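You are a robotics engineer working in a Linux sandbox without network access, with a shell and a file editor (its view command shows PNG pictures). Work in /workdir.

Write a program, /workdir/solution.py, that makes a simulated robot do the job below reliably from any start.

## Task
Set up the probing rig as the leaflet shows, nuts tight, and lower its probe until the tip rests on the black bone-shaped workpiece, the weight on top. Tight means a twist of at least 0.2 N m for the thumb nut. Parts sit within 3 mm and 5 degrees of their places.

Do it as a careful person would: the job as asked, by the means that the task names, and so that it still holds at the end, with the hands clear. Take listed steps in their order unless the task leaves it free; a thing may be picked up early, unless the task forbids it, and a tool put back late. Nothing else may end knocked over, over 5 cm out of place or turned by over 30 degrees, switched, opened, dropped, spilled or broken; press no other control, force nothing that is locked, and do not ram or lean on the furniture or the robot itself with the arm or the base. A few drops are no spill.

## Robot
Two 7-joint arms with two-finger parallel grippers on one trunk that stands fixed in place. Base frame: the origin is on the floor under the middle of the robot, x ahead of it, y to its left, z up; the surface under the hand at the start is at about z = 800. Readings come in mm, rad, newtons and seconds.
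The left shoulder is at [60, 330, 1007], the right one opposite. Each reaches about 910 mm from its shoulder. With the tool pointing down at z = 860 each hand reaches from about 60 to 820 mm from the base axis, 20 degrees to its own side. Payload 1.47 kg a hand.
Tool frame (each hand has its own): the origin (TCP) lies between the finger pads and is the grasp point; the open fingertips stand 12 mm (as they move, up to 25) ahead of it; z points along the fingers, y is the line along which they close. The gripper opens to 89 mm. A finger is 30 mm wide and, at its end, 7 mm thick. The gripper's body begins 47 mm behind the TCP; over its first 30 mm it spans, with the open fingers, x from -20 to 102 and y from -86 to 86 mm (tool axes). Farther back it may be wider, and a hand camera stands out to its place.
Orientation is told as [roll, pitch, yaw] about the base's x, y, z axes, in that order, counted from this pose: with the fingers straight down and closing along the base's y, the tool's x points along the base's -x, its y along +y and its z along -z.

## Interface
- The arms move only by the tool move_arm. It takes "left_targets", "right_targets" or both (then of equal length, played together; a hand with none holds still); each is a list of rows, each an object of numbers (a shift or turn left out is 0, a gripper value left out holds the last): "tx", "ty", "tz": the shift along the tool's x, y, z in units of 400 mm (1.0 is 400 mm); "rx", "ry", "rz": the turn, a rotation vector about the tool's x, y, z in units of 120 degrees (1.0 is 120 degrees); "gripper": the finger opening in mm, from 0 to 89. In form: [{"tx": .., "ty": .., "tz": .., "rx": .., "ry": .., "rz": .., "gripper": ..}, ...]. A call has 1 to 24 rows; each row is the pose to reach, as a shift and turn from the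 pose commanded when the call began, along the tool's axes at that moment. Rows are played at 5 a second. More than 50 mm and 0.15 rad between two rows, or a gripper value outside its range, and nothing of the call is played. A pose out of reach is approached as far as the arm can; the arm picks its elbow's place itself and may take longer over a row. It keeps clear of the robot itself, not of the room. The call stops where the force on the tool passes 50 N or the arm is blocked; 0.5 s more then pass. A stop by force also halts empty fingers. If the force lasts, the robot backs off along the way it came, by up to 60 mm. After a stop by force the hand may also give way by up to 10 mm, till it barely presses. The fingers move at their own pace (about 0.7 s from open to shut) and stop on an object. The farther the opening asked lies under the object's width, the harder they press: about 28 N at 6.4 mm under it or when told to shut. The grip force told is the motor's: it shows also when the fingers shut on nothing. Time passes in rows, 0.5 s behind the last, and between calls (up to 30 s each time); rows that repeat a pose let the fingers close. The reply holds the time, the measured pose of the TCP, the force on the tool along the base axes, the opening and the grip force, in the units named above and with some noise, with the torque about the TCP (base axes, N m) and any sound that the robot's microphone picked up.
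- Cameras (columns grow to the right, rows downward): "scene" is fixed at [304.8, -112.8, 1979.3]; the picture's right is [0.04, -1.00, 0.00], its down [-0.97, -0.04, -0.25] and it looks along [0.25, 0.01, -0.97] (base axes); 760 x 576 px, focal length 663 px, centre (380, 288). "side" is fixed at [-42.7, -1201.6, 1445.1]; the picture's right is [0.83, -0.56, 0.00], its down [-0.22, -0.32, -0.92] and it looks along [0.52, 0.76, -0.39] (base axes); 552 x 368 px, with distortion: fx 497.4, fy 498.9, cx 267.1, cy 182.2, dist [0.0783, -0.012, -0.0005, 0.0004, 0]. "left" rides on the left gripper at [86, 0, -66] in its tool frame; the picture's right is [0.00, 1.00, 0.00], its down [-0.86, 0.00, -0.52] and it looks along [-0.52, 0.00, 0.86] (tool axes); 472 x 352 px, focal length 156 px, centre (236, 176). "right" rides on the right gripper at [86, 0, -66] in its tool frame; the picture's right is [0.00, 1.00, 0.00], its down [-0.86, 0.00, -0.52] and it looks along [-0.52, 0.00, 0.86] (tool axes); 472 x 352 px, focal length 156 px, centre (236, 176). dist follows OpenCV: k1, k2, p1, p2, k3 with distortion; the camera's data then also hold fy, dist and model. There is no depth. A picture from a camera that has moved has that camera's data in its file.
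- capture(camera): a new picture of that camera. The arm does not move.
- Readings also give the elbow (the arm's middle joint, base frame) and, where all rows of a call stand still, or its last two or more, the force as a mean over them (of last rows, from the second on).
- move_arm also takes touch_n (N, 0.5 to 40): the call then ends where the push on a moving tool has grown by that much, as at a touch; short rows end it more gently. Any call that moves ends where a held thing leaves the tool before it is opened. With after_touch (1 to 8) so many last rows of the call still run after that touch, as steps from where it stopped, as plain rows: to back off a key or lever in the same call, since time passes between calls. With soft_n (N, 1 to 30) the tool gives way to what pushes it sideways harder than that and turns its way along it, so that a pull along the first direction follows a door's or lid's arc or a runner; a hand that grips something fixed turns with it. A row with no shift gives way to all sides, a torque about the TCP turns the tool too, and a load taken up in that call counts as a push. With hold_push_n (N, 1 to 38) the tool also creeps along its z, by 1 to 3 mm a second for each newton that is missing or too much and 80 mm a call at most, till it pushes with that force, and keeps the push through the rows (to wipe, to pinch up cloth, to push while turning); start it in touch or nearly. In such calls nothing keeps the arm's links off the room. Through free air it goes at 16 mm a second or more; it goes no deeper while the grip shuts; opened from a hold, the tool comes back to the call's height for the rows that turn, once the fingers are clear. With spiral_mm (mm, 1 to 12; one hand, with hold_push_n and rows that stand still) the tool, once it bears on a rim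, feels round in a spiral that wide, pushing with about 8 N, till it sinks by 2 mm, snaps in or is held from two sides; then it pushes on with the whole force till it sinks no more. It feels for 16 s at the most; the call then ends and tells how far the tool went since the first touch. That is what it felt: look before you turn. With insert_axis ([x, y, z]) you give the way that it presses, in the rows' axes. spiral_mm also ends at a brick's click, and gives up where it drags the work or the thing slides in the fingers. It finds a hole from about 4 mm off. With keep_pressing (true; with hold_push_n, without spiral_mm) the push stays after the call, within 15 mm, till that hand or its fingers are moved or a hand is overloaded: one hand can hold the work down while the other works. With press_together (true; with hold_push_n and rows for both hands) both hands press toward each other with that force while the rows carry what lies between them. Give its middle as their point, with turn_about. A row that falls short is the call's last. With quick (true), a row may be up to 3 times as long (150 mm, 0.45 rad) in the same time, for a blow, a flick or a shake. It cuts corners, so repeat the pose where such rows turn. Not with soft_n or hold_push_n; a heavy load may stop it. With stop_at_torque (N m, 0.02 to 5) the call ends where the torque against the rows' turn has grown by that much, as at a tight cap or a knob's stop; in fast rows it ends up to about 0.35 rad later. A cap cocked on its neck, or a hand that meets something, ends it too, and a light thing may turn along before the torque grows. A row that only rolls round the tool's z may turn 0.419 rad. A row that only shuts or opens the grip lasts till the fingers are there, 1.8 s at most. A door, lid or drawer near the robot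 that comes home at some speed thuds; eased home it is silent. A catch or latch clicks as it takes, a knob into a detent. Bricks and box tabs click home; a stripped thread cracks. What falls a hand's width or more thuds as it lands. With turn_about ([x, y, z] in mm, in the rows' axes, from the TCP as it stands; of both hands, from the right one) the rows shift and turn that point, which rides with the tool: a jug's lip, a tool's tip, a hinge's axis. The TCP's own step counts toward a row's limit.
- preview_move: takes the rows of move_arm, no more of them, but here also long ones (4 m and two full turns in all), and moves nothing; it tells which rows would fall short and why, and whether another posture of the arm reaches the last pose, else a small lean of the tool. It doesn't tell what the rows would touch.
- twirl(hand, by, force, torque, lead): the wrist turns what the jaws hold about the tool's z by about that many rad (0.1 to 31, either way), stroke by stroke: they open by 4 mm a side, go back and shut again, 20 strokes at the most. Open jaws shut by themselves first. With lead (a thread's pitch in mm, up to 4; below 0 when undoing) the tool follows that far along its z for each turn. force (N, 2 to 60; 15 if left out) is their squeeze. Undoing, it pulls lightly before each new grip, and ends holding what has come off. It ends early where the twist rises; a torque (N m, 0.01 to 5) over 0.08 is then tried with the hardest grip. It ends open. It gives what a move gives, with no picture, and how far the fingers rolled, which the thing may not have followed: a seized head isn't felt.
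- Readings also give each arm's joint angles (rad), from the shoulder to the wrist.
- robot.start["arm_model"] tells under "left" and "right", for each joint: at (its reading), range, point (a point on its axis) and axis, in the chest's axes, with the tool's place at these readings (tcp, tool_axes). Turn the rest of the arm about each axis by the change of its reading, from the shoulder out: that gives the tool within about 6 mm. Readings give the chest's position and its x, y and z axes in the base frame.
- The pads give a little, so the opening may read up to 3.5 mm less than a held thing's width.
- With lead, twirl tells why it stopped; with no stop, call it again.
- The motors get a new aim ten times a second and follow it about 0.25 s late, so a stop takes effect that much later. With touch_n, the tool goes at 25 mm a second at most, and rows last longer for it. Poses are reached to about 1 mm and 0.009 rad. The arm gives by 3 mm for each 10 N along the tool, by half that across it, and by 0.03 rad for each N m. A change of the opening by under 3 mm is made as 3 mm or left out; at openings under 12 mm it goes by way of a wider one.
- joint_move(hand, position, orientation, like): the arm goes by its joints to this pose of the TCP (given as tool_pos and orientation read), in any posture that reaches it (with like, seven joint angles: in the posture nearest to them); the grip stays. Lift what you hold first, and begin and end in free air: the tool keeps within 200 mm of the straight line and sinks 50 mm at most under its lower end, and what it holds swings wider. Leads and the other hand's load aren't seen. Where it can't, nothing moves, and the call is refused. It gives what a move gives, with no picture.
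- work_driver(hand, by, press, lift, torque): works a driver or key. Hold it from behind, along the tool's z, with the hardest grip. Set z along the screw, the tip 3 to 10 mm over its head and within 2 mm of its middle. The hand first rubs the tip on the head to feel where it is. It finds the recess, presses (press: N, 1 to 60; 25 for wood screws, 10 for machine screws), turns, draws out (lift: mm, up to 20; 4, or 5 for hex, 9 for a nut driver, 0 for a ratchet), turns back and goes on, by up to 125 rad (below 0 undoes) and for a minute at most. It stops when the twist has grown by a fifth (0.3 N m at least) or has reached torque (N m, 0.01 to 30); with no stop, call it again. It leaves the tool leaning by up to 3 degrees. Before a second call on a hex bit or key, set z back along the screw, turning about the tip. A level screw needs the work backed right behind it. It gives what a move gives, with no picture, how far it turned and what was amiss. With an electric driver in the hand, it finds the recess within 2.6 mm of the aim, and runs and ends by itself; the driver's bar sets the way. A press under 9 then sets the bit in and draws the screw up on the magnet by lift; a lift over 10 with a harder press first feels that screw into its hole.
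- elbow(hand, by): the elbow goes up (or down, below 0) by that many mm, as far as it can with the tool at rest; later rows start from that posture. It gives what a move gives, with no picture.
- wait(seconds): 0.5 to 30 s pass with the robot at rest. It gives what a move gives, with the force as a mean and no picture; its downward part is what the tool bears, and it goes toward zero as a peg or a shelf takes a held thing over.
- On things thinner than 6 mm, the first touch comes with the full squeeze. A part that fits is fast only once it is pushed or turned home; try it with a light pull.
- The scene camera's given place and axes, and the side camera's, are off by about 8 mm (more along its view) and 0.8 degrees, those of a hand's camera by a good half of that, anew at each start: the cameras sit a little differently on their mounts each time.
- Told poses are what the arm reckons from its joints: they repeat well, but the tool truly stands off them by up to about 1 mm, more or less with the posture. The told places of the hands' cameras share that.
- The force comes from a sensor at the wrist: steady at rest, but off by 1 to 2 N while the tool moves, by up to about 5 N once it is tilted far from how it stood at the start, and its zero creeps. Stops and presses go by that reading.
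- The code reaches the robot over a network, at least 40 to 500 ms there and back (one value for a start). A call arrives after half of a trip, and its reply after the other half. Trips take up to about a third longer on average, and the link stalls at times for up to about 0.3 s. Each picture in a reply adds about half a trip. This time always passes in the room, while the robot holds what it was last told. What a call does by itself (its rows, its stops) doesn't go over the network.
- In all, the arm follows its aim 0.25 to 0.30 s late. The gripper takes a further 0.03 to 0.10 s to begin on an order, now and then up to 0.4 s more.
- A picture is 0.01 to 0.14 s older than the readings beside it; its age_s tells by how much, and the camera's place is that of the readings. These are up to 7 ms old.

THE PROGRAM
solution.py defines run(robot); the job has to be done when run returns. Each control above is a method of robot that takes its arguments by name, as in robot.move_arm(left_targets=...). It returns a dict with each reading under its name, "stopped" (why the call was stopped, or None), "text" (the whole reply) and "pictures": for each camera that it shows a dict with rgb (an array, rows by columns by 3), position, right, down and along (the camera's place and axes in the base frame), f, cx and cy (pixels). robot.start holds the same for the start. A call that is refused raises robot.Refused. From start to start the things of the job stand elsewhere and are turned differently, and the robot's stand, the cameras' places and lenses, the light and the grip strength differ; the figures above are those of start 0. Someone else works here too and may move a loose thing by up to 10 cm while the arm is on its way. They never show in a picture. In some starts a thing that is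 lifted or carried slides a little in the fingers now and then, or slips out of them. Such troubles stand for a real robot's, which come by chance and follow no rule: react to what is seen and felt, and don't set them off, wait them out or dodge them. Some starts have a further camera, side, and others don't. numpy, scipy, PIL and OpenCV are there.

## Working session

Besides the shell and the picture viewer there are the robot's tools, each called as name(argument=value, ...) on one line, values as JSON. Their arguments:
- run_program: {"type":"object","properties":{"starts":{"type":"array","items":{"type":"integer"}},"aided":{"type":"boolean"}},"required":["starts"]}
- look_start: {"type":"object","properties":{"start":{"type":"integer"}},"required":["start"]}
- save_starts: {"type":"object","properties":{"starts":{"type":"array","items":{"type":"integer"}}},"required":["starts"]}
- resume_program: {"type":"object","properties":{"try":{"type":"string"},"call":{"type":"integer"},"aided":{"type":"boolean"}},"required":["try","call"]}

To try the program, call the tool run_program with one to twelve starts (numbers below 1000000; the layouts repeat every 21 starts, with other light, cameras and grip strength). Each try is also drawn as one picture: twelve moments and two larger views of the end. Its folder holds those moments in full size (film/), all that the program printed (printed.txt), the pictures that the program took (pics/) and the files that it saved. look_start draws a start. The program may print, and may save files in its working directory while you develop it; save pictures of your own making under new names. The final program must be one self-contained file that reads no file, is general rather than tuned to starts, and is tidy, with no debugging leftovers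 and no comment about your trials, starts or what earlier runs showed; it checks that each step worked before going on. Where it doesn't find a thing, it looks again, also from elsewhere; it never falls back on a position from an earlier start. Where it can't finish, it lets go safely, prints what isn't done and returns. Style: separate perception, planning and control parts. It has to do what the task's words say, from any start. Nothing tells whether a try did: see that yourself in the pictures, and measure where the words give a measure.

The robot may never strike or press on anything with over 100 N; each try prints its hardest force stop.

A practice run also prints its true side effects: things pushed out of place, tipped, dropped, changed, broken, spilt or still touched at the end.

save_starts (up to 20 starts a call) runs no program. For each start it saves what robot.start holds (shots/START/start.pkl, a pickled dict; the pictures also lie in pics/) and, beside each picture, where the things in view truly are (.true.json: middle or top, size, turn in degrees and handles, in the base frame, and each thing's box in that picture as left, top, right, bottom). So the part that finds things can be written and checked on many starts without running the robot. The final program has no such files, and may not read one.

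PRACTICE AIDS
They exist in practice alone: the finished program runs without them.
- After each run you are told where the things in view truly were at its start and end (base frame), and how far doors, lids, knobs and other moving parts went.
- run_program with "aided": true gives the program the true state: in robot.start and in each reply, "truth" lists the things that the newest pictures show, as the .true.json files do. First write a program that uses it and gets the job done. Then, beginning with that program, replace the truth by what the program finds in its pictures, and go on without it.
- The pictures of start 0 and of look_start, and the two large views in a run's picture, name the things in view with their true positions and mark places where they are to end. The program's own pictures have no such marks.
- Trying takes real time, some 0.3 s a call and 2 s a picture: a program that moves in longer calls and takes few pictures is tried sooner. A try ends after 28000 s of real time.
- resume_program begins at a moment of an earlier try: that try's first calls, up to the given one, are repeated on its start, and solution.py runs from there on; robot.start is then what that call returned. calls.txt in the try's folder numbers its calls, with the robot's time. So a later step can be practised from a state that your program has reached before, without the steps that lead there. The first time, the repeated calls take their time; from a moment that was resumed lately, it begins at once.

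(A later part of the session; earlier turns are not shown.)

```bash
cd /workdir && cat src/a_geometry.py src/b_shapes.py
```

```text
"""Sets up the probing rig as its leaflet shows.

The file has five parts: geometry, the shapes of things, perception, planning and control, followed by the job
itself. Lengths are in mm, angles in rad, and poses are 4 x 4 matrices in the robot's base frame.
"""

import contextlib
import copy
import functools
import itertools
import warnings
from dataclasses import dataclass

import cv2
import numpy as np
from scipy.optimize import least_squares
from scipy.spatial.transform import Rotation


class Setback(Exception):
    """Something did not work out; the job looks again, at `spot` if one is given, and makes a new try."""

    def __init__(self, reason, spot=None):
        super().__init__(reason)
        self.spot = spot


# ======================================================================================================================
# Geometry
# ======================================================================================================================

UP = np.array([0.0, 0.0, 1.0])
FINGERS_DOWN = np.diag([-1.0, 1.0, -1.0])


def turn(vector):
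    """Rotation matrices for one or many rotation vectors."""
    vector = np.asarray(vector, float)
    return Rotation.from_rotvec(vector.reshape(-1, 3)).as_matrix().reshape(vector.shape[:-1] + (3, 3))


def turn_vector(rotation):
    return Rotation.from_matrix(rotation).as_rotvec()


def about(axis, angle):
    return turn(np.multiply.outer(angle, np.eye(3)["xyz".index(axis)]))


def pose(position=(0.0, 0.0, 0.0), rotation=np.eye(3)):
    position = np.asarray(position, float)
    result = np.zeros(np.broadcast_shapes(position.shape[:-1], rotation.shape[:-2]) + (4, 4))
    result[..., :3, :3], result[..., :3, 3], result[..., 3, 3] = rotation, position, 1.0
    return result


def inverse(frame):
    back = np.swapaxes(frame[..., :3, :3], -1, -2)
    return pose(-np.einsum("...ij,...j->...i", back, frame[..., :3, 3]), back)


def apply(frame, points):
    """Carries a point, or rows of points, out of one or many frames."""
    points = np.asarray(points, float)
    if points.ndim == 1:
        return frame[..., :3, :3] @ points + frame[..., :3, 3]
    return points @ np.swapaxes(frame[..., :3, :3], -1, -2) + frame[..., None, :3, 3]


def shifted(frame, shift):
    return pose(frame[..., :3, 3] + shift, frame[..., :3, :3])


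def raised(frame, height):
    return shifted(frame, np.multiply.outer(height, UP))


def twisted(frame, twist, pivot):
    """The frame after a shift (twist[:3]) and a turn (twist[3:]) about the pivot."""
    spin = turn(twist[..., 3:])
    position = np.einsum("...ij,...j->...i", spin, frame[..., :3, 3] - pivot) + pivot + twist[..., :3]
    return pose(position, spin @ frame[..., :3, :3])


def between(start, end, fraction):
    spin = turn(np.multiply.outer(fraction, turn_vector(end[:3, :3] @ start[:3, :3].T)))
    return pose(start[:3, 3] + np.multiply.outer(fraction, end[:3, 3] - start[:3, 3]), spin @ start[:3, :3])


def gap(first, second):
    """Distance and angle between two poses."""
    return (np.linalg.norm(first[:3, 3] - second[:3, 3]),
            np.linalg.norm(turn_vector(first[:3, :3] @ second[:3, :3].T)))


def apart(first, second):
    """Distance between points as seen from above."""
    return np.linalg.norm((first - second)[..., :2], axis=-1)


def unit(vector):
    return vector / (np.linalg.norm(vector, axis=-1, keepdims=True) + 1e-9)


def tilt(frame):
    return np.arccos(np.clip(frame[..., 2, 2], -1.0, 1.0))


def heading(frame):
    return np.arctan2(frame[..., 1, 0], frame[..., 0, 0])


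def swing(source, target):
    """The smallest rotation that takes one unit vector onto another."""
    axis = np.cross(source, target)
    angle = np.arctan2(np.linalg.norm(axis, axis=-1), np.sum(source * target, -1))
    return turn(unit(axis + [1e-7, 0.0, 0.0]) * angle[..., None])


def aligned(frame, direction, pivot=(0.0, 0.0, 0.0)):
    """The frame turned about one of its own points until its z has the given direction."""
    rotation = swing(frame[:3, 2], direction) @ frame[:3, :3]
    return pose(apply(frame, pivot) - rotation @ pivot, rotation)


def tool_rotation(facing, lean=0.0):
    """Fingers down with the camera towards `facing`; a positive lean points them that way and raises the camera."""
    return about("z", facing) @ about("y", -np.asarray(lean)) @ np.diag([1.0, -1.0, -1.0])


def rotation_from_axes(axes):
    return Rotation.from_matrix(np.transpose(axes)).as_matrix()


def rotation_from_reading(angles):
    return Rotation.from_euler("xyz", angles).as_matrix() @ FINGERS_DOWN


def reading_from_rotation(rotation):
    with warnings.catch_warnings():
        warnings.simplefilter("ignore")
        return Rotation.from_matrix(rotation @ FINGERS_DOWN).as_euler("xyz")


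def lattice(*axes):
    return np.stack(np.meshgrid(*axes, indexing="ij"), -1).reshape(-1, len(axes))


def spaced(low, high, step):
    return np.linspace(low, high, int(np.ceil((high - low) / step - 1e-6)) + 1)


def circle(radius, centre=(0.0, 0.0), count=32):
    angles = np.arange(count) * 2 * np.pi / count
    return np.c_[np.cos(angles), np.sin(angles)] * radius + centre


def rectangle(x_low, x_high, y_low, y_high):
    return np.array([[x_low, y_low], [x_high, y_low], [x_high, y_high], [x_low, y_high]], float)


def at_height(points, height):
    return np.c_[points, np.full(len(points), float(height))]


def prism(outline, low, high):
    return np.vstack([at_height(outline, low), at_height(outline, high)])


def walk(loop, step, least=8):
    """Evenly spaced points on a closed polygon, with their directions and their spacing."""
    closed = np.vstack([loop, loop[:1]])
    along = np.r_[0.0, np.cumsum(np.linalg.norm(np.diff(closed, axis=0), axis=1))]
    count = max(least, int(round(along[-1] / step)))

    def point(distance):
        return np.stack([np.interp(distance % along[-1], along, closed[:, k]) for k in range(2)], -1)

    stations = (np.arange(count) + 0.5) * along[-1] / count
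    return point(stations), unit(point(stations + 1.5) - point(stations - 1.5)), along[-1] / count


def blend_outline(strokes, fillet, grow=0.0):
    """Outline of round-ended strokes (start, end, radius) with filleted inner corners, counter-clockwise."""
    scale, half = 5.0, 100.0
    canvas = np.zeros((int(2 * half * scale),) * 2, np.uint8)
    grid = lattice(*[np.arange(len(canvas)) / scale - half] * 2)[:, ::-1]
    for start, end, radius in strokes:
        start, span = np.array(start, float), np.subtract(end, start)
        along = np.clip((grid - start) @ span / max(span @ span, 1e-9), 0.0, 1.0)
        inside = np.linalg.norm(grid - start - along[:, None] * span, axis=1) <= radius + fillet
        canvas |= inside.reshape(canvas.shape)
    depth = cv2.distanceTransform(canvas, cv2.DIST_L2, cv2.DIST_MASK_PRECISE) / scale
    loops, _ = cv2.findContours(np.uint8(depth > fillet - grow), cv2.RETR_EXTERNAL, cv2.CHAIN_APPROX_NONE)
    return loops[0][::-4, 0] / scale - half


# ======================================================================================================================
# Shapes of the parts, the bench and the hand
# ======================================================================================================================

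METAL, DARK, RED, BRASS, BLUE = range(5)


@dataclass
class Marks:
    """What a shape shows to each of N eyes: M edge points with direction and visible length, and K colour spots."""

    points: np.ndarray
    tangents: np.ndarray
    lengths: np.ndarray
    spots: np.ndarray
    spot_weights: np.ndarray
    tones: np.ndarray


@dataclass
class Grip:
    """A line along a part's z on which the pads can close, across the part's y after a turn by `angle`."""

    place: tuple
    angle: float
    width: float
    low: float
    high: float
    most_lean: float
    price: float = 0.0


class Turned:
    """A body of revolution about z with its foot at the origin: sections (low, high, radius, tone) and a ball."""

    printed = False
    round = True
    ELEVATIONS = np.radians(np.arange(-87.5, 88.0, 5.0))

    def __init__(self, name, sections, bore=0.0, ball=None, anchor=None, chamfer=0.0):
        self.name, self.bore, self.ball = name, bore, ball
        self.reversible = len(sections) == 1
        self.sections = [(low + chamfer, high - chamfer, radius - chamfer / 6, tone)
                         for low, high, radius, tone in sections]
        self.solids = [section[:3] for section in sections]
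        self.pieces = [prism(circle(radius, count=16), a, b) for low, high, radius in self.solids
                       for a, b in itertools.pairwise(spaced(low, high, 9.0))]
        if ball:
            centre, radius, _ = ball
            self.solids.append((centre - 0.55 * radius, centre + 0.55 * radius, 0.9 * radius))
            self.pieces.append(np.vstack([at_height(circle(radius * np.cos(a), count=12), centre + radius * np.sin(a))
                                          for a in np.radians([-80, -40, 0, 40, 80])]))
        self.skin = np.unique(np.vstack(self.pieces), axis=0)
        self.height = self.skin[:, 2].max()
        self.radius = max(solid[2] for solid in self.solids)
        self.anchor = np.array([0.0, 0.0, anchor or self.height / 2])
        self.size = max(self.height / 2, self.radius)
        self.cue = max(section[3] for section in sections)
        widest = [solid for solid in self.solids if solid[2] == self.radius]
        self.grips = [Grip((0.0, 0.0), 0.0, 2 * self.radius, widest[0][0], widest[-1][1], 1.75 if self.reversible else np.pi)]
        self.core = np.vstack([at_height(circle(0.6 * radius, count=4), z) for low, high, radius in self.solids
                               for z in spaced(low + 2.0, high - 2.0, 6.0)])
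        views = [self._seen_from(self.anchor + 170.0 * np.array([np.cos(e), 0.0, np.sin(e)]), self.size / 3.5)
                 for e in self.ELEVATIONS]
        self.table = [np.float32([view[k] for view in views]) for k in range(5)]
        self.tones = views[0][5]

    def contains(self, points):
        radii, heights = np.hypot(points[:, 0], points[:, 1]), points[:, 2]
        return np.any([(heights > low + 1.5) & (heights < high - 1.5) & (radii < radius - 1.5)
                       for low, high, radius in self.solids], 0)

    def marks(self, eyes, fine):
        azimuth = np.arctan2(eyes[:, 1], eyes[:, 0])
        reach = np.hypot(eyes[:, 0], eyes[:, 1])
        if fine:
            *arrays, tones = self._seen_from(np.array([reach[0], 0.0, eyes[0, 2]]), 1.8)
            points, tangents, lengths, spots, weights = (array[None] for array in arrays)
        else:
            elevation = np.arctan2(eyes[:, 2] - self.anchor[2], reach)
            index = np.clip((elevation / np.pi + 0.5) * len(self.ELEVATIONS), 0, len(self.ELEVATIONS) - 1).astype(int)
            points, tangents, lengths, spots, weights = (array[index] for array in self.table)
            tones = self.tones
        spin = np.zeros((len(eyes), 3, 3), np.float32)
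        spin[:, 0, 0] = spin[:, 1, 1] = np.cos(azimuth)
        spin[:, 0, 1], spin[:, 1, 0], spin[:, 2, 2] = np.sin(azimuth), -np.sin(azimuth), 1.0
        return Marks(points @ spin, tangents @ spin, lengths, spots @ spin, weights, tones)

    def _seen_from(self, eye, step):
        """Rims, limbs and colour spots as seen from an eye in the x-z plane."""
        edges, spots = [], []

        def add_ring(height, radius, shown=True):
            ring = circle(1.0, count=max(8, 2 * int(np.pi * radius / step)))
            edges.append((at_height(ring * radius, height), at_height(ring[:, ::-1] * [-1, 1], 0.0),
                          np.full(len(ring), shown * 2 * np.pi * radius / len(ring))))

        for height, radius in sorted({(z, r) for low, high, r, _ in self.sections for z in (low, high)}):
            add_ring(height, radius)
        if self.bore:
            add_ring(self.sections[-1][1], self.bore, eye[2] > self.height)
            add_ring(0.0, self.bore, eye[2] < 0.0)
        for low, high, radius, tone in self.sections:
            count = max(1, int(round((high - low) / step)))
            heights = low + (np.arange(count) + 0.5) * (high - low) / count
            grazing = np.arccos(min(1.0, radius / max(eye[0], 1e-6)))
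            for side in (-1.0, 1.0):
                limb = np.tile([radius * np.cos(grazing), side * radius * np.sin(grazing)], (count, 1))
                edges.append((np.c_[limb, heights], np.tile(UP, (count, 1)),
                              np.full(count, (grazing > 0.3) * (high - low) / count)))
            wall = radius * np.array([[0.87, -0.5], [0.87, 0.5]])
            face = circle(0.75 * radius, count=4)
            spots += [(p, tone, radius * (high - low)) for p in at_height(wall, (low + high) / 2)]
            spots += [(p, tone, radius * radius * 0.8) for p in at_height(face, high if eye[2] > high else low)]
        if self.ball:
            height, radius, tone = self.ball
            sight = unit(eye - height * UP)
            plane = np.array([[0.0, 1.0, 0.0], np.cross(sight, [0.0, 1.0, 0.0])])
            ring = circle(1.0, count=max(8, 2 * int(np.pi * radius / step)))
            edges.append((height * UP + radius * ring @ plane, (ring[:, ::-1] * [-1, 1]) @ plane,
                          np.full(len(ring), 2 * np.pi * radius / len(ring))))
            spots.append((height * UP + radius * sight, tone, np.pi * radius * radius))
        points, tangents, lengths = (np.concatenate(column) for column in zip(*edges))
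        places, tones, areas = (np.array(column) for column in zip(*spots))
        return points, tangents, lengths * self._open(points, eye), places, areas * self._open(places, eye), tones

    def _open(self, points, eye):
        """Which points the body itself does not hide from the eye."""
        rays = eye - points
        rise = np.where(np.abs(rays[:, 2]) < 1e-6, 1e-6, rays[:, 2])
        nearest = -np.sum(points[:, :2] * rays[:, :2], 1) / (np.sum(rays[:, :2] ** 2, 1) + 1e-9)
        hidden = np.zeros(len(points), bool)
        for low, high, radius, *_ in self.sections + self.solids[len(self.sections):]:
            first, last = np.sort([(low + 0.1 - points[:, 2]) / rise, (high - 0.1 - points[:, 2]) / rise], axis=0)
            closest = points[:, :2] + np.clip(nearest, np.maximum(first, 0.0), last)[:, None] * rays[:, :2]
            hidden |= (last > 0.0) & (np.hypot(*closest.T) < radius - 0.1)
        return ~hidden


class Flat:
    """Outlines drawn up along z from the origin, with round holes (centre, radius) through them."""

    round = False
    cue = DARK

    def __init__(self, name, outlines, height, holes=(), spots=(), tone=METAL, grips=(), reversible=False,
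                 printed=False, coarse_step=8.0):
        self.name, self.outlines, self.height, self.holes = name, outlines, height, holes
        self.grips, self.reversible, self.printed = grips, reversible, printed
        corners = np.vstack(outlines)
        self.anchor = np.r_[(corners.min(0) + corners.max(0)) / 2, height / 2]
        self.size = np.ptp(corners, axis=0).max() / 2
        self.spots = at_height(np.reshape(spots, (-1, 2)), height)
        self.tones = np.full(len(self.spots), tone)
        self.core = self.spots - height / 2 * UP
        self.edges = {False: self._edges(coarse_step, False), True: self._edges(2.5, not printed)}
        rim = np.vstack([walk(outline, 2.5)[0] for outline in outlines])
        self.skin = prism(rim, 0.0, height)
        cuts = spaced(corners[:, 0].min(), corners[:, 0].max(), 8.0)
        self.pieces = [prism(rim[(rim[:, 0] > a - 2.6) & (rim[:, 0] < b + 2.6)], 0.0, height)
                       for a, b in itertools.pairwise(cuts)] if holes else [prism(corners, 0.0, height)]

    def _edges(self, step, with_foot):
        """Rows of point, direction, length and whether the edge lies at the foot."""
        loops = [(outline, self.height) for outline in self.outlines]
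        loops += [(circle(radius, centre), self.height) for centre, radius in self.holes]
        loops += [(outline, 0.0) for outline in self.outlines if with_foot]
        rows = []
        for loop, height in loops:
            points, tangents, length = walk(loop, step)
            rows.append(np.c_[at_height(points, height), at_height(tangents, 0.0),
                              np.tile([length, height < self.height], (len(points), 1))])
        return np.float32(np.vstack(rows))

    def contains(self, points):
        outline = np.float32(self.outlines[0])
        return np.array([1.5 < z < self.height - 1.5 and cv2.pointPolygonTest(outline, (x, y), True) > 1.5
                         for x, y, z in points.tolist()])

    def marks(self, eyes, fine):
        edges = self.edges[fine]
        points, tangents, lengths, at_foot = edges[:, :3], edges[:, 3:6], edges[:, 6], edges[:, 7] > 0
        if fine:
            lengths = lengths * (~at_foot | (np.sum(np.cross(tangents, UP) * unit(eyes[0] - points), 1) > 0.1))
        return Marks(points[None], tangents[None], lengths * (eyes[:, 2:] > self.height), self.spots[None],
                     np.ones((1, len(self.spots))), self.tones)


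BONE_STROKES = [((-40, 0), (-40, 0), 24.0), ((-40, 0), (40, 0), 11.0), ((40, 0), (40, 0), 16.0)]
BOW_SPINE = [(-30.0, 0.0), (-17.4, 10.1), (0.0, 14.9), (17.4, 10.1), (30.0, 0.0)]
BOW_STROKES = [(a, b, 14.5) for a, b in itertools.pairwise(BOW_SPINE)]
BRIDGE_OUTLINE = np.vstack([circle(5.0, corner, 16)[np.arange(4 * k, 4 * k + 5) % 16]
                            for k, corner in enumerate([(112, 12), (-112, 12), (-112, -12), (112, -12)])])

BONE_GRIPS = [Grip((7.5, 0.0), 0.0, 22.0, 0.0, 26.0, 0.45)] + [
    Grip((-40.0, 0.0), angle, 48.0, 0.0, 26.0, 0.55, 2.0) for angle in np.radians([-50, -25, 0, 25, 50])]
BOW_GRIPS = [Grip((0.0, 11.4), 0.0, 36.0, 0.0, 26.0, 0.1)] + [
    Grip((23.0 * side, 3.0), -0.5 * side, 33.0, 0.0, 26.0, 0.35, 3.0) for side in (-1, 1)]
BRIDGE_GRIPS = [Grip((x, 0.0), 0.0, 34.0, 0.0, 12.0, 0.3, (x / 25) ** 2) for x in np.arange(-60.0, 61.0, 20.0)]

DOWEL = Turned("dowel", [(0, 42, 6.0, METAL)], chamfer=1.5)
ROUND = Turned("round workpiece", [(0, 26, 22.0, DARK)], bore=7.5)
BALL = Turned("datum ball", [(0, 11, 6.0, METAL), (11, 25, 11.0, METAL), (25, 37, 3.5, METAL)], ball=(46, 10.0, METAL))
COLUMN = Turned("column", [(0, 72, 11.0, METAL)], bore=5.0)
NUT = Turned("thumb nut", [(0, 5.5, 7.0, BRASS), (5.5, 16, 13.5, BRASS)], bore=4.0)
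BUSH = Turned("guide bush", [(0, 11, 8.0, RED), (11, 25, 14.0, RED)], bore=5.8)
PROBE = Turned("probe", [(10, 85, 5.0, METAL), (85, 99, 11.0, DARK), (99, 105, 21.0, METAL), (105, 123, 21.0, BLUE),
                         (123, 129, 21.0, METAL), (129, 147, 4.8, METAL)], ball=(3, 3.0, RED), anchor=114)
WEIGHT = Turned("weight", [(0, 14, 24.0, DARK)], bore=5.3)
BONE = Flat("bone-shaped workpiece", [blend_outline(BONE_STROKES, 16.0)], 26.0, [((-40, 0), 7.2), ((40, 0), 7.2)],
            [(-56, 0), (-40, 16), (-40, -16), (-22, 0), (-8, 0), (8, 0), (24, 0), (40, 11), (40, -11)], DARK, BONE_GRIPS)
BOW = Flat("bowed workpiece", [blend_outline(BOW_STROKES, 14.0)], 26.0, [((-30, 0), 7.2), ((30, 0), 7.2)],
           [(-38, -7), (-18, 4), (-18, 18), (0, 8), (0, 22), (18, 4), (18, 18), (38, -7)], DARK, BOW_GRIPS)
BRIDGE = Flat("bridge", [BRIDGE_OUTLINE], 12.0, [((-100, 0), 5.0), ((0, 0), 8.5), ((100, 0), 5.0)],
              [(x, y) for x in (-75, -30, 30, 75) for y in (-9, 9)], METAL, BRIDGE_GRIPS, reversible=True,
              coarse_step=14.0)

# The base's frame has its origin in the middle of its top face.
BASE_THICKNESS, HOLE_DEPTH, STUD_HEIGHT = 18.0, 12.0, 98.0
BONE_PLACE, BOW_PLACE, ROUND_PLACE, BALL_PLACE = (0.0, 40.0), (-62.0, -52.0), (32.0, -45.0), (98.0, -45.0)
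DOWEL_PLACES = [(-40.0, 40.0), (40.0, 40.0), (-92.0, -52.0), (-32.0, -52.0), ROUND_PLACE]
STUD_PLACES, GUIDE_CENTRE = [(-100.0, 40.0), (100.0, 40.0)], (*BONE_PLACE, 85.0)
BASE_OUTLINE = rectangle(-125, 125, -85, 85)
BASE = Flat("base", [BASE_OUTLINE], BASE_THICKNESS, spots=lattice([-110, -70, 0, 75, 110], [-70, 0, 75]), tone=DARK)
STUD = Turned("stud", [(0, STUD_HEIGHT, 4.0, METAL)])
BASE_PRINT = Flat("base print",
                  [blend_outline(BONE_STROKES, 16.0, 2.0) + BONE_PLACE, circle(24.0, ROUND_PLACE, 64),
                   blend_outline(BOW_STROKES, 14.0, 2.0) + BOW_PLACE],
                  0.0, [(place, 8.0) for place in DOWEL_PLACES + [BALL_PLACE]], printed=True, coarse_step=6.0)


@dataclass(eq=False)
class Step:
    """A part's place in the base's frame, how far it goes down into that place, how much of it is then out of sight,
    the earlier parts that it goes onto, how much of its way down it has to be screwed, and whether it then sways
    about the middle of the guide bush."""

    shape: object
    place: tuple
    stroke: float
    sunk: float = 0.0
    mates: tuple = ()
    thread: float = 0.0
    sways: bool = False


def read_leaflet():
    """The base's two studs, and the steps of the leaflet in their order."""
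    studs = tuple(Step(STUD, (*place, 0.0), 0.0) for place in STUD_PLACES)
    dowels = [Step(DOWEL, (*place, -HOLE_DEPTH), HOLE_DEPTH, HOLE_DEPTH) for place in DOWEL_PLACES]
    workpieces = [Step(shape, (*place, 0.0), DOWEL.height - HOLE_DEPTH, mates=tuple(mates)) for shape, place, mates
                  in ((ROUND, ROUND_PLACE, dowels[4:]), (BOW, BOW_PLACE, dowels[2:4]), (BONE, BONE_PLACE, dowels[:2]))]
    ball = Step(BALL, (*BALL_PLACE, -11.0), 11.0, 11.0)
    columns = [Step(COLUMN, stud.place, STUD_HEIGHT, mates=(stud,)) for stud in studs]
    bridge = Step(BRIDGE, (*BONE_PLACE, 72.0), STUD_HEIGHT - 72.0, mates=studs)
    nuts = [Step(NUT, (*stud.place[:2], 84.0), STUD_HEIGHT - 84.0, mates=(stud,), thread=7.5) for stud in studs]
    bush = Step(BUSH, (*BONE_PLACE, 73.0), 11.0, 11.0, (bridge,))
    probe = Step(PROBE, (*BONE_PLACE, BONE.height), 98.0 - BONE.height, mates=(bush,), sways=True)
    weight = Step(WEIGHT, (*BONE_PLACE, BONE.height + 129.0), 18.0, mates=(probe,), sways=True)
    return studs, [*dowels, *workpieces, ball, *columns, bridge, *nuts, bush, probe, weight]


STUDS, STEPS = read_leaflet()
TRAY_PARTS = [(BONE, BOW, ROUND, BALL, DOWEL), (PROBE, BRIDGE, WEIGHT, BUSH, NUT, COLUMN)]
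PART_SHAPES = (BONE, BOW, PROBE, BRIDGE, ROUND, WEIGHT, BUSH, NUT, COLUMN, BALL, DOWEL)
THREAD_PITCH, TIGHT = 1.25, 0.2

# The bench's frame has its origin on the table top, midway between the places of the two trays.
TABLE_LEVEL, TRAY_HEIGHT = 800.0, 6.0
TRAY_PLACES = [(0.0, 300.0), (0.0, -300.0)]
TRAY_OUTLINE = rectangle(-105, 105, -140, 140)
BOARD_OUTLINE = rectangle(135, 435, -143, 307) @ about("z", -0.0215)[:2, :2] + [7.7, -2.5]
TABLE_OUTLINE = rectangle(-380, 450, -625, 760)
TRAY = Flat("tray", [TRAY_OUTLINE], TRAY_HEIGHT, coarse_step=14.0)
BOARD = Flat("breadboard", [BOARD_OUTLINE], 14.5, coarse_step=14.0)
BENCH = Flat("bench", [TRAY_OUTLINE + place for place in TRAY_PLACES] + [BOARD_OUTLINE], TRAY_HEIGHT,
             spots=lattice([160, 200], [-110, 80, 270]), tone=DARK, coarse_step=30.0)
PLATE = Flat("steel plate", [rectangle(-20, 312, 483, 775)], 16.0)
BENCH_CLUTTER = ([prism(rectangle(200, 435, -143, 210), 15.0, 95.0)]
                 + [prism(circle(19.0, (x, 513), 12), 16.0, 34.0) for x in (5, 288)]
                 + [prism(rectangle(x, x + 8, -590, -158), 0.0, min(300.0, (x - 142) * 1.9)) for x in range(150, 330, 8)])
SOCKET = Turned("socket", [(0, 8, 10.0, METAL)], bore=6.8)
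TUBE = Turned("tube", [(0, 42, 9.5, METAL)], bore=6.0)
PEG = Turned("peg", [(0, 12, 4.0, METAL)])
REST = Flat("rest", [rectangle(-22, 22, -5, 5)], 10.0)
TUBE_PLACE = (0.0, 70.0)
TRAY_HOLDERS = [[(SOCKET, (-70.0, y)) for y in range(-108, 109, 54)] + [(SOCKET, (-5.0, 30.0))],
                [(TUBE, TUBE_PLACE), (PEG, (0.0, -40.0)), (PEG, (0.0, -100.0)), (PEG, (-70.0, -15.0)),
                 (REST, (75.0, -65.0)), (REST, (75.0, 65.0))]]

CAMERA_PLACE = np.array([86.0, 0.0, -66.0])


def finger_reach(opening):
    """How far the fingertips stand ahead of the tool's origin."""
    return np.sqrt(55.0 ** 2 - (opening / 2 - 9.0) ** 2) - 30.0


def both_sides(boxes):
    return boxes + [(x, (-y[1], -y[0]), z) for x, y, z in boxes]


def finger_boxes(opening):
    """Pads, finger backs and knuckles as (x, y, z) ranges in the tool's frame."""
    tip, half = finger_reach(opening), opening / 2
    return both_sides([((-15, 15), (half, half + 7), (tip - 12, tip)), ((-15, 15), (half, half + 14), (tip - 50, tip - 12)),
                       ((-14, 14), (half, half + 26), (tip - 62, tip - 42))])


def housing_boxes(opening):
    """Finger links, gripper body, connector, camera and wrist as (x, y, z) ranges in the tool's frame."""
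    return both_sides([((-10, 10), (opening / 2, 56 + 0.37 * opening), (-88, finger_reach(opening) - 58))]) + [
        ((-24, 32), (-54, 54), (-90, -46)), ((-35, 38), (-52, 52), (-160, -90)), ((-60, -25), (-25, 25), (-122, -80)),
        ((72, 114), (-19, 19), (-100, -60)), ((33, 80), (-7, 7), (-130, -88)), ((-42, 42), (-45, 45), (-230, -160))]


def box_skin(boxes, step):
    """Points on the faces of boxes."""
    skins = []
    for box in boxes:
        points = lattice(*[spaced(low, high, step) for low, high in box])
        skins.append(points[np.any((points == np.min(box, 1)) | (points == np.max(box, 1)), axis=1)])
    return np.vstack(skins)


@dataclass(eq=False)
class Part:
    """A part whose pose is known."""

    shape: object
    pose: np.ndarray
    support: float = 1.0
    examined: bool = False

    @property
    def centre(self):
        return apply(self.pose, self.shape.anchor)

    @property
    def skin(self):
        return apply(self.pose, self.shape.skin)

    def pieces(self):
        return [apply(self.pose, piece) for piece in self.shape.pieces]


class Terrain:
    """A height map of convex pieces on the table."""

    CELL, CORNER, SHAPE = 1.5, np.array([100.0, -800.0]), (640, 1120)

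    def __init__(self, floor, pieces):
        self.floor = floor
        self.maps = {0.0: np.full(self.SHAPE, floor, np.float32)}
        for piece in sorted(pieces, key=lambda corners: corners[:, 2].max()):
            cells = np.int32(np.rint((piece[:, 1::-1] - self.CORNER[::-1]) / self.CELL * 16))
            cv2.fillConvexPoly(self.maps[0.0], cv2.convexHull(cells), float(piece[:, 2].max()), shift=4)

    def height(self, points, margin=0.0):
        """The greatest height within `margin` of each point."""
        if margin not in self.maps:
            step = min(margin, 7.5)
            self.height(np.zeros((1, 3)), margin - step)
            reach = np.arange(-int(step / self.CELL), int(step / self.CELL) + 1) * self.CELL
            disc = np.uint8(np.hypot(*np.meshgrid(reach, reach)) <= step + 0.3)
            self.maps[margin] = cv2.dilate(self.maps[margin - step], disc)
        row, column = (np.clip((points[..., k] - self.CORNER[k]) / self.CELL + 0.5, 0, self.SHAPE[k] - 1).astype(np.int32)
                       for k in range(2))
        return self.maps[margin].ravel()[row * self.SHAPE[1] + column]

    def headroom(self, points, margin):
        """How far each set of points stays above everything within `margin` of it."""
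        return np.min(points[..., 2] - self.height(points, margin), -1)
```

```bash
cd /workdir && sed -n 1,380p src/c_perception.py
```

```text
# ======================================================================================================================
# Perception
# ======================================================================================================================

DIRECTIONS = 8


def told_camera(picture):
    return pose(picture["position"], rotation_from_axes([picture["right"], picture["down"], picture["along"]]))


class View:
    """A picture with its camera, its edge and colour maps, and the place of the hand that took it."""

    def __init__(self, picture, told, correction=np.eye(4), tool=None, opening=None):
        self.told = told
        self.focal, self.centre = float(picture["f"]), np.array([picture["cx"] - 0.5, picture["cy"] - 0.5])
        self.tool, self.opening = tool, opening
        self.image = cv2.GaussianBlur(np.float32(picture["rgb"]), (0, 0), 0.7)
        self.rows, self.columns = self.image.shape[:2]
        self.correct(correction)
        self._find_tones()
        self._find_edges(np.float32(picture["rgb"]))

    def correct(self, correction):
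        """Takes the camera's true seat on its mount into account."""
        self.camera = self.told @ correction
        self.eye = self.camera[:3, 3]
        self.to_camera = inverse(self.camera)
        self.depth = self.hand_depth = np.full((self.rows, self.columns), np.inf, np.float32)
        if self.tool is not None:
            boxes = finger_boxes(self.opening) + housing_boxes(self.opening)[:3]
            for box in boxes:
                self._paint(self.depth, apply(self.tool, lattice(*box)), 0.0)
            self.depth = self.hand_depth = cv2.erode(self.depth, np.ones((3, 3)))

    def from_tool(self):
        """The same view, told in the frame of the tool that took it."""
        view = copy.copy(self)
        view.camera = inverse(self.tool) @ self.camera
        view.eye, view.to_camera, view.tool = view.camera[:3, 3], inverse(view.camera), np.eye(4)
        return view

    def project(self, points):
        local = apply(self.to_camera, points)
        return local[..., :2] * self.focal / np.maximum(local[..., 2:], 5.0) + self.centre, local[..., 2]

    def hide_behind(self, parts, plates=()):
        """Notes at what depth known parts cover the picture, and blanks out the edges of known plates."""
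        self.depth = np.full_like(self.hand_depth, np.inf)
        pieces = [piece for part in parts for piece in part.pieces()]
        pixels, depths = self.project(np.reshape([piece.mean(0) for piece in pieces], (-1, 3)))
        for index in np.argsort(-depths):
            if depths[index] > 20.0 and np.abs(pixels[index] - self.centre).max() < self.columns:
                self._paint(self.depth, pieces[index], depths[index])
        self.depth = np.minimum(cv2.erode(self.depth, np.ones((3, 3))), self.hand_depth)
        blank = np.zeros(self.depth.shape, np.uint8)
        for plate in plates:
            pixels, depths, _, lengths, _ = outline_in(self, plate.shape, plate.pose[None], True)
            blank.ravel()[self.cells(pixels[0], depths[0])[0][lengths[0] > 0.0]] = 1 + plate.shape.printed
        self.depth[(cv2.dilate(blank, np.ones((3, 3))) > 0) | (cv2.dilate(blank, np.ones((5, 5))) > 1)] = 0.0

    def cells(self, pixels, depths, slack=6.0):
        """Flat pixel indices of projected points, and whether the points are in plain view."""
        column, row = np.rint(pixels[..., 0]).astype(np.int32), np.rint(pixels[..., 1]).astype(np.int32)
        inside = (column > 1) & (column < self.columns - 2) & (row > 1) & (row < self.rows - 2) & (depths > 20.0)
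        index = (row * self.columns + column) * inside
        return index, inside & (self.depth.ravel()[index] > depths + slack)

    def _paint(self, canvas, points, value):
        pixels = np.clip(self.project(points)[0], -3000, 3000)
        cv2.fillConvexPoly(canvas, cv2.convexHull(np.int32(np.rint(pixels))), float(value))

    def _find_tones(self):
        colours = self.image[self.hand_depth > 0][::7]
        light = colours.sum(1)
        table = np.median(colours[(light >= np.percentile(light, 65)) & (light <= np.percentile(light, 92))], 0)
        table = np.maximum(table, table[0] * np.array([1.0, 0.8, 0.65]))
        red, green, blue = np.moveaxis((self.image + 6.0) / (table + 6.0), -1, 0)
        is_red = (red > 1.55 * green) & (red > 1.4 * blue) & (red > 0.22)
        is_brass = (blue < 0.62 * green) & (green > 0.62 * red) & (red > 0.2)
        is_blue = (blue > 1.75 * red) & (blue > 0.25)
        plain = ~(is_red | is_brass | is_blue)
        self.tones = np.stack([plain & (green > 0.14), plain & (green < 0.52), is_red, is_brass, is_blue]).reshape(5, -1)

    def _find_edges(self, raw):
        smooth = cv2.GaussianBlur(raw, (0, 0), 1.0)
        crisp = smooth - 0.6 * cv2.GaussianBlur(raw, (0, 0), 3.0)
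        dx, dy = (cv2.Sobel(crisp, cv2.CV_32F, *order, scale=1 / 8) for order in ((1, 0), (0, 1)))
        xx, yy, xy = (dx * dx).mean(2), (dy * dy).mean(2), (dx * dy).mean(2)
        steepness = np.sqrt(np.hypot(xx - yy, 2 * xy))
        angle = 0.5 * np.arctan2(2 * xy, xx - yy)
        self.noise = max(0.3, float(np.percentile(steepness[self.hand_depth > 0], 45)))
        column, row = np.meshgrid(np.arange(self.columns, dtype=np.float32), np.arange(self.rows, dtype=np.float32))
        crest = np.ones(steepness.shape, bool)
        for side in (-1.0, 1.0):
            crest &= steepness >= cv2.remap(steepness, column + side * np.cos(angle), row + side * np.sin(angle),
                                            cv2.INTER_LINEAR)
        floor = 2.6 * self.noise + 0.2 * cv2.dilate(steepness, np.ones((7, 7)))
        strength = crest * steepness ** 3 / (steepness ** 3 + floor ** 3)
        narrow, wide = [], []
        for k in range(DIRECTIONS):
            aligned = np.float32(strength * np.maximum(np.cos(2 * (angle - k * np.pi / DIRECTIONS)), 0.0) ** 2)
            narrow.append(cv2.GaussianBlur(cv2.dilate(aligned, np.ones((3, 3))) * 0.7 + aligned * 0.3, (0, 0), 0.5))
            spread = cv2.GaussianBlur(cv2.dilate(aligned, np.ones((3, 3))), (0, 0), 1.3)
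            wide.append(np.clip(1.3 * (spread - 0.6 * cv2.blur(spread, (17, 17))), 0.0, 1.0))
        self.distances = [cv2.distanceTransform(np.uint8(~cue).reshape(crest.shape), cv2.DIST_L1, 3, dstType=cv2.CV_8U).ravel()
                          for cue in (strength > 0.35, *self.tones[1:])]
        self.edges = {False: np.uint8(np.array(narrow) * 255).ravel(), True: np.uint8(np.array(wide) * 255).ravel()}


def outline_in(view, shape, poses, fine):
    """A shape's marks in a view: pixels, depths, unit normals and lengths in pixels, with the marks themselves."""
    relative = np.float32(view.to_camera @ poses)
    eyes = -np.einsum("nji,nj->ni", relative[:, :3, :3], relative[:, :3, 3])
    marks = shape.marks(eyes, fine)
    spin = np.swapaxes(relative[:, :3, :3], 1, 2)
    points, tangents = marks.points @ spin + relative[:, None, :3, 3], marks.tangents @ spin
    depths = np.maximum(points[..., 2], 5.0)
    rays = points[..., :2] / depths[..., None]
    run = tangents[..., :2] - rays * tangents[..., 2:]
    stretch = np.sqrt(run[..., 0] ** 2 + run[..., 1] ** 2) + 1e-6
    normals = np.stack([-run[..., 1], run[..., 0]], -1) / stretch[..., None]
    return rays * view.focal + np.float32(view.centre), depths, normals, marks.lengths * stretch * view.focal / depths, marks


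def score(shape, poses, views, wide=False):
    """How well the views bear out each pose, from 0 to 1: edges where they belong, and the right colours."""
    found, sought, right_colour, coloured = np.zeros((4, len(poses)), np.float32)
    centres = apply(poses, shape.anchor)
    for view in views:
        pixels, depths = view.project(centres)
        margin = shape.size * view.focal / np.maximum(depths, 20.0)
        near = (depths > 20.0) & np.all(np.abs(pixels - view.centre) < view.centre + margin[:, None], axis=1)
        if view.tool is not None:
            near &= np.linalg.norm(centres - view.eye, axis=1) < 330.0 + shape.size
        chosen = np.flatnonzero(near)
        for batch in np.array_split(chosen, len(chosen) // 1500 + 1) if len(chosen) else ():
            pixels, depths, normals, lengths, marks = outline_in(view, shape, poses[batch], False)
            index, seen = view.cells(pixels, depths)
            direction = np.rint(np.arctan2(normals[..., 1], normals[..., 0]) * (DIRECTIONS / np.pi)).astype(np.int32)
            lengths = lengths * seen
            response = view.edges[wide][(direction % DIRECTIONS) * (view.rows * view.columns) + index]
            found[batch] += np.sum(lengths * response, 1) / 255
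            sought[batch] += lengths.sum(1)
            if len(marks.tones):
                index, seen = view.cells(*view.project(apply(poses[batch], marks.spots)))
                weights = marks.spot_weights * seen
                right_colour[batch] += np.sum(weights * view.tones[marks.tones, index], 1)
                coloured[batch] += weights.sum(1)
    return found / (sought + 40.0) * (0.15 + 0.85 * (right_colour + 1e-3) / (coloured + 1e-3))


def best_apart(shape, poses, scores, count, spacing, angle=0.5):
    """Indices of the best poses that differ from one another."""
    order = np.argsort(-scores)[:6000]
    centres, axes = apply(poses[order], shape.anchor), poses[order, :3, 2 if shape.round else 0]
    alive, kept = np.ones(len(order), bool), []
    while alive.any() and len(kept) < count:
        k = np.argmax(alive)
        kept.append(order[k])
        alive &= (np.linalg.norm(centres - centres[k], axis=1) > spacing) | (axes @ axes[k] < np.cos(angle))
    return np.array(kept, int)


def climb(shape, poses, views, spread, rounds=6, tries=40):
    """Improves each pose by a shrinking random search; `spread` holds the first step sizes along and about x, y, z."""
    random = np.random.default_rng(0)
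    for k in range(rounds):
        steps = random.normal(size=(len(poses), tries, 6)) * spread * 0.72 ** k
        steps[:, 0] = 0.0
        trials = twisted(poses[:, None], steps, apply(poses, shape.anchor)[:, None])
        scores = score(shape, trials.reshape(-1, 4, 4), views, wide=k < rounds // 2).reshape(len(poses), tries)
        poses = trials[np.arange(len(poses)), scores.argmax(1)]
    return poses, scores.max(1)


def match_edges(view, shape, frame, width, floor):
    """Looks for the edge (or printed line) next to each visible mark.

    Gives the marks' places, how far their pictures move along the normal for a shift of one mm, the offsets to the
    edges in pixels, the edges' strengths from 0 to 1, and the marks' lengths in pixels."""
    pixels, depths, normals, lengths, marks = outline_in(view, shape, frame[None], True)
    points = apply(frame, marks.points[0])
    keep = view.cells(pixels[0], depths[0], -4.0)[1] & (lengths[0] > 0.05) & (points[:, 2] > floor)
    pixels, depths, normals, lengths = (array[0][keep] for array in (pixels, depths, normals, lengths))
    if len(pixels) < 4:
        return None
    reach = np.ceil(2.5 * width) + 3.0
    offsets = np.arange(-reach, reach + 0.1, 0.5)
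    profile = 0.0
    for aside in (-1.0, 0.0, 1.0):
        path = pixels[:, None] + normals[:, None] * offsets[:, None] + aside * normals[:, None, ::-1] * [-1, 1]
        profile += cv2.remap(view.image, np.float32(path), None, cv2.INTER_LINEAR, borderMode=cv2.BORDER_REPLICATE) / 3
    if shape.printed:
        grey = profile.mean(2)
        signal, offsets = np.maximum(grey[:, 4:-4] - np.maximum(grey[:, :-8], grey[:, 8:]), 0.0) / 4, offsets[4:-4]
        peaks = grey[:, 4:-4]
    else:
        signal, offsets = np.sqrt(np.mean((profile[:, 3:] - profile[:, :-3]) ** 2, 2)) / 1.5, offsets[:-3] + 0.75
        peaks = signal
    floor = 4.5 * view.noise + 0.25 * signal.max(1, keepdims=True)
    strength = (signal ** 3 / (signal ** 3 + floor ** 3))[:, 1:-1]
    before, here, after = peaks[:, :-2], peaks[:, 1:-1], peaks[:, 2:]
    strength *= (here >= before) & (here > after)
    places = offsets[1:-1] + np.clip(0.25 * (before - after) / np.minimum(before + after - 2 * here, -1e-6), -0.3, 0.3)
    choice = np.argmax(strength * np.exp(-0.5 * (places / width) ** 2), 1)
    rows = np.arange(len(pixels))
    slope = np.c_[normals * view.focal, -np.sum(normals * (pixels - view.centre), 1)] / depths[:, None]
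    return points[keep], slope @ view.camera[:3, :3].T, places[rows, choice], strength[rows, choice], lengths


@dataclass
class Fit:
    pose: np.ndarray
    support: float
    seen: float
    information: np.ndarray


def fit(shape, frame, views, spread, widths=(2.5, 2.0, 1.5, 1.2, 1.0, 0.8, 0.8), play=0.6, axes=np.eye(3),
        floor=0.0, extras=()):
    """Draws a pose onto the edges in the views.

    `spread` is how far the pose may be off along and about `axes`, and `play` how far each camera may be off. Edges
    below `floor` are left out; `extras` are parts that are fixed in the same frame."""
    start = frame
    pivot = apply(frame, shape.anchor)
    basis = np.kron(np.eye(2), axes) * spread
    state = np.zeros(6 + 3 * len(views))
    support = seen = 0.0
    for width in widths:
        matrix, vector = np.eye(len(state)), -state.copy()
        support = seen = 0.0
        for (k, view), member in itertools.product(enumerate(views), [Part(shape, np.eye(4)), *extras]):
            own = np.r_[0:6, 6 + 3 * k:9 + 3 * k]
            matched = match_edges(view, member.shape, shifted(frame, play * state[own[6:]]) @ member.pose, width, floor)
            if matched is None:
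                continue
            points, slopes, offsets, strengths, lengths = matched
            jacobian = np.c_[np.c_[slopes, np.cross(points - pivot, slopes)] @ basis, play * slopes]
            weights = strengths * np.minimum(lengths, 4.0) / (1 + (offsets / (0.7 * width)) ** 2) ** 2
            matrix[np.ix_(own, own)] += jacobian.T @ (jacobian * weights[:, None])
            vector[own] += jacobian.T @ (weights * offsets)
            support += np.sum(lengths * strengths * np.exp(-0.5 * (offsets / 0.8) ** 2))
            seen += lengths.sum()
        state += 1.25 * np.linalg.solve(matrix, vector) if width > widths[-1] else np.linalg.solve(matrix, vector)
        frame = twisted(start, basis @ state[:6], pivot)
    covariance = basis @ np.linalg.inv(matrix)[:6, :6] @ basis.T
    return Fit(frame, support / (seen + 30.0), seen, np.linalg.inv(covariance + 1e-10 * np.eye(6)))


def leeway(across, up=1e-3, tilted=1e-5, turned=1e-5):
    """A spread for `fit`."""
    return np.array([across, across, up, tilted, tilted, turned])


def around(frame, pivot, reach, step, angles):
    """Poses shifted over the table and turned about the vertical."""
    shifts = spaced(-reach, reach, step)
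    moves = lattice(shifts, shifts, [0.0], [0.0], [0.0], angles)
    return twisted(frame, moves, apply(frame, pivot))


def find_in_scene(shape, view, places, angles):
    """The best few poses of a large flat thing in the scene camera's picture."""
    poses = pose(places[:, None], about("z", angles)).reshape(-1, 4, 4)
    dark = view.tones[DARK][view.cells(*view.project(apply(poses, shape.spots[::2])))[0]].mean(1)
    poses = poses[dark > 0.6]
    if not len(poses):
        return []
    poses = poses[best_apart(shape, poses, score(shape, poses, [view], wide=True), 8, 25.0, 0.2)]
    poses, scores = climb(shape, poses, [view], np.array([4, 4, 6, 0, 0, 3.0 / shape.size]), rounds=8)
    return [poses[k] for k in np.argsort(-scores)]


def find_print(view, guess, reach, angles):
    """Fits the base's printed pattern in one picture, searching round a guess."""
    poses = around(guess, np.zeros(3), reach, 2.5, angles)
    poses = poses[best_apart(BASE_PRINT, poses, score(BASE_PRINT, poses, [view], wide=True), 4, 6.0, 0.1)]
    poses, scores = climb(BASE_PRINT, poses, [view], np.array([2, 2, 4, 0.01, 0.01, 0.02]), rounds=8, tries=60)
    return fit(BASE_PRINT, poses[scores.argmax()], [view], leeway(9.0, 9.0, 0.03, 0.05), play=0.0)


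def find_plate(shape, views, guess, reach, turned):
    """Fits a tray or board that lies flat near a guess."""
    poses = around(guess, shape.anchor, reach, 4.0, spaced(-turned, turned, 0.025))
    poses = poses[best_apart(shape, poses, score(shape, poses, views, wide=True), 3, 8.0, 0.05)]
    fits = [fit(shape, frame, views, leeway(3.0, turned=0.02)) for frame in poses]
    return max(fits, key=lambda found: found.support)


def calibrate(sightings, base):
    """Finds the base and a hand camera's seat on its mount from (view, fit) pairs made with the camera as told."""
    arm_error = np.diag([0.5] * 3 + [0.002] * 3) ** 2
    whiten = [np.linalg.cholesky(np.linalg.inv(np.linalg.inv(found.information) + arm_error)).T for _, found in sightings]

    def unpack(values):
        return pose([values[0], values[1], base[2, 3]], about("z", values[2])), pose(values[3:6], turn(values[6:]))

    def misfit(values):
        frame, seat = unpack(values)
        rows = [values[3:] / ([8.0] * 3 + [0.012] * 3)]
        for (view, found), scale in zip(sightings, whiten):
            expected = view.told @ inverse(view.told @ seat) @ frame
            shift = apply(expected, BASE_PRINT.anchor) - apply(found.pose, BASE_PRINT.anchor)
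            rows.append(scale @ np.r_[shift, turn_vector(expected[:3, :3] @ found.pose[:3, :3].T)])
        return np.concatenate(rows)

    start = np.r_[base[:2, 3], heading(base), np.zeros(6)]
    return unpack(least_squares(misfit, start, loss="soft_l1", f_scale=2.0, x_scale="jac").x)


def resting_poses(shape, places, rotations):
    """The shape in each rotation with its anchor over each place and its lowest point at that place's height."""
    turned = shape.anchor @ np.swapaxes(rotations, 1, 2)
    turned[:, 2] = np.min(rotations[:, 2] @ shape.skin.T, 1)
    return pose(places[:, None] - turned, rotations).reshape(-1, 4, 4)


def likely_places(shape, views, places, height):
    """The places over which most views show the shape's colour or, for bare metal, some edge."""
    points = places + (height if shape.round else shape.height + 3.0) * UP
    hits, looks = np.zeros((2, len(places)))
    for view in views:
        pixels, depths = view.project(points)
        index, seen = view.cells(pixels, depths)
        seen &= np.linalg.norm(points - view.eye, axis=1) < 330.0
        bare = shape.radius * view.focal / np.maximum(depths, 20.0) if shape.cue in (METAL, BLUE) else 0.0
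        hits += seen * (view.distances[shape.cue][index] <= np.maximum(6.0, 1.3 * bare + 1.0))
        looks += seen
    return places[hits > 0.55 * looks + 0.3]


def overlap(first, second):
    """Whether two parts would take up the same room."""
    if np.linalg.norm(first.centre - second.centre) > 2.0 * (first.shape.size + second.shape.size):
        return False
    return any(np.any(one.shape.contains(apply(inverse(one.pose) @ other.pose, other.shape.core)))
               for one, other in ((first, second), (second, first)))


def grounded(shape, poses, ground):
    """Which poses rest on or near the ground without lying inside it."""
    return (ground.headroom(apply(poses, shape.core), 0.0) > -1.0) & (ground.headroom(apply(poses, shape.skin), 0.0) < 14.0)


def settled(shape, frame, ground):
    """The pose set down on the level surface that it all but stands or lies on, or the pose as it is."""
    slack = 0.09 if shape.size < 30.0 else 0.035
    flat = unit(frame[:3, 2] * [1.0, 1.0, 0.0])
    for axis in (UP, -UP, flat) if shape in (DOWEL, COLUMN, BUSH) else (UP, -UP):
        if frame[:3, 2] @ axis > np.cos(slack):
            frame = aligned(frame, axis, shape.anchor)
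    skin = apply(frame, shape.skin)
    drop = np.min(skin[:, 2] - ground.height(skin))
    return raised(frame, -drop) if -4.5 < drop < 2.5 else frame


def refit_resting(shape, frame, views, ground, across=1.5):
    """Refits a part that rests on the ground, keeping it there."""
    frame = settled(shape, frame, ground)
    wobble = 1e-3 if tilt(frame) < 1e-3 else 0.5 / shape.size
    found = fit(shape, frame, views, leeway(across, 0.3, wobble, min(0.1, across / shape.size)))
    found.pose = settled(shape, found.pose, ground)
    return found


def slide_along(shape, frame, views):
    """The best of the poses along the shape's long axis."""
    poses = frame @ pose(np.outer(np.arange(-12.0, 12.1, 1.5), UP if shape.round else [1.0, 0.0, 0.0]))
    return poses[np.argmax(score(shape, poses, views))]


def refine(shape, frame, views):
    wobble = min(0.15, 3.0 / shape.size)
    return fit(shape, frame, views, leeway(3.0, 3.0, wobble, wobble))


def attitudes(shape):
```

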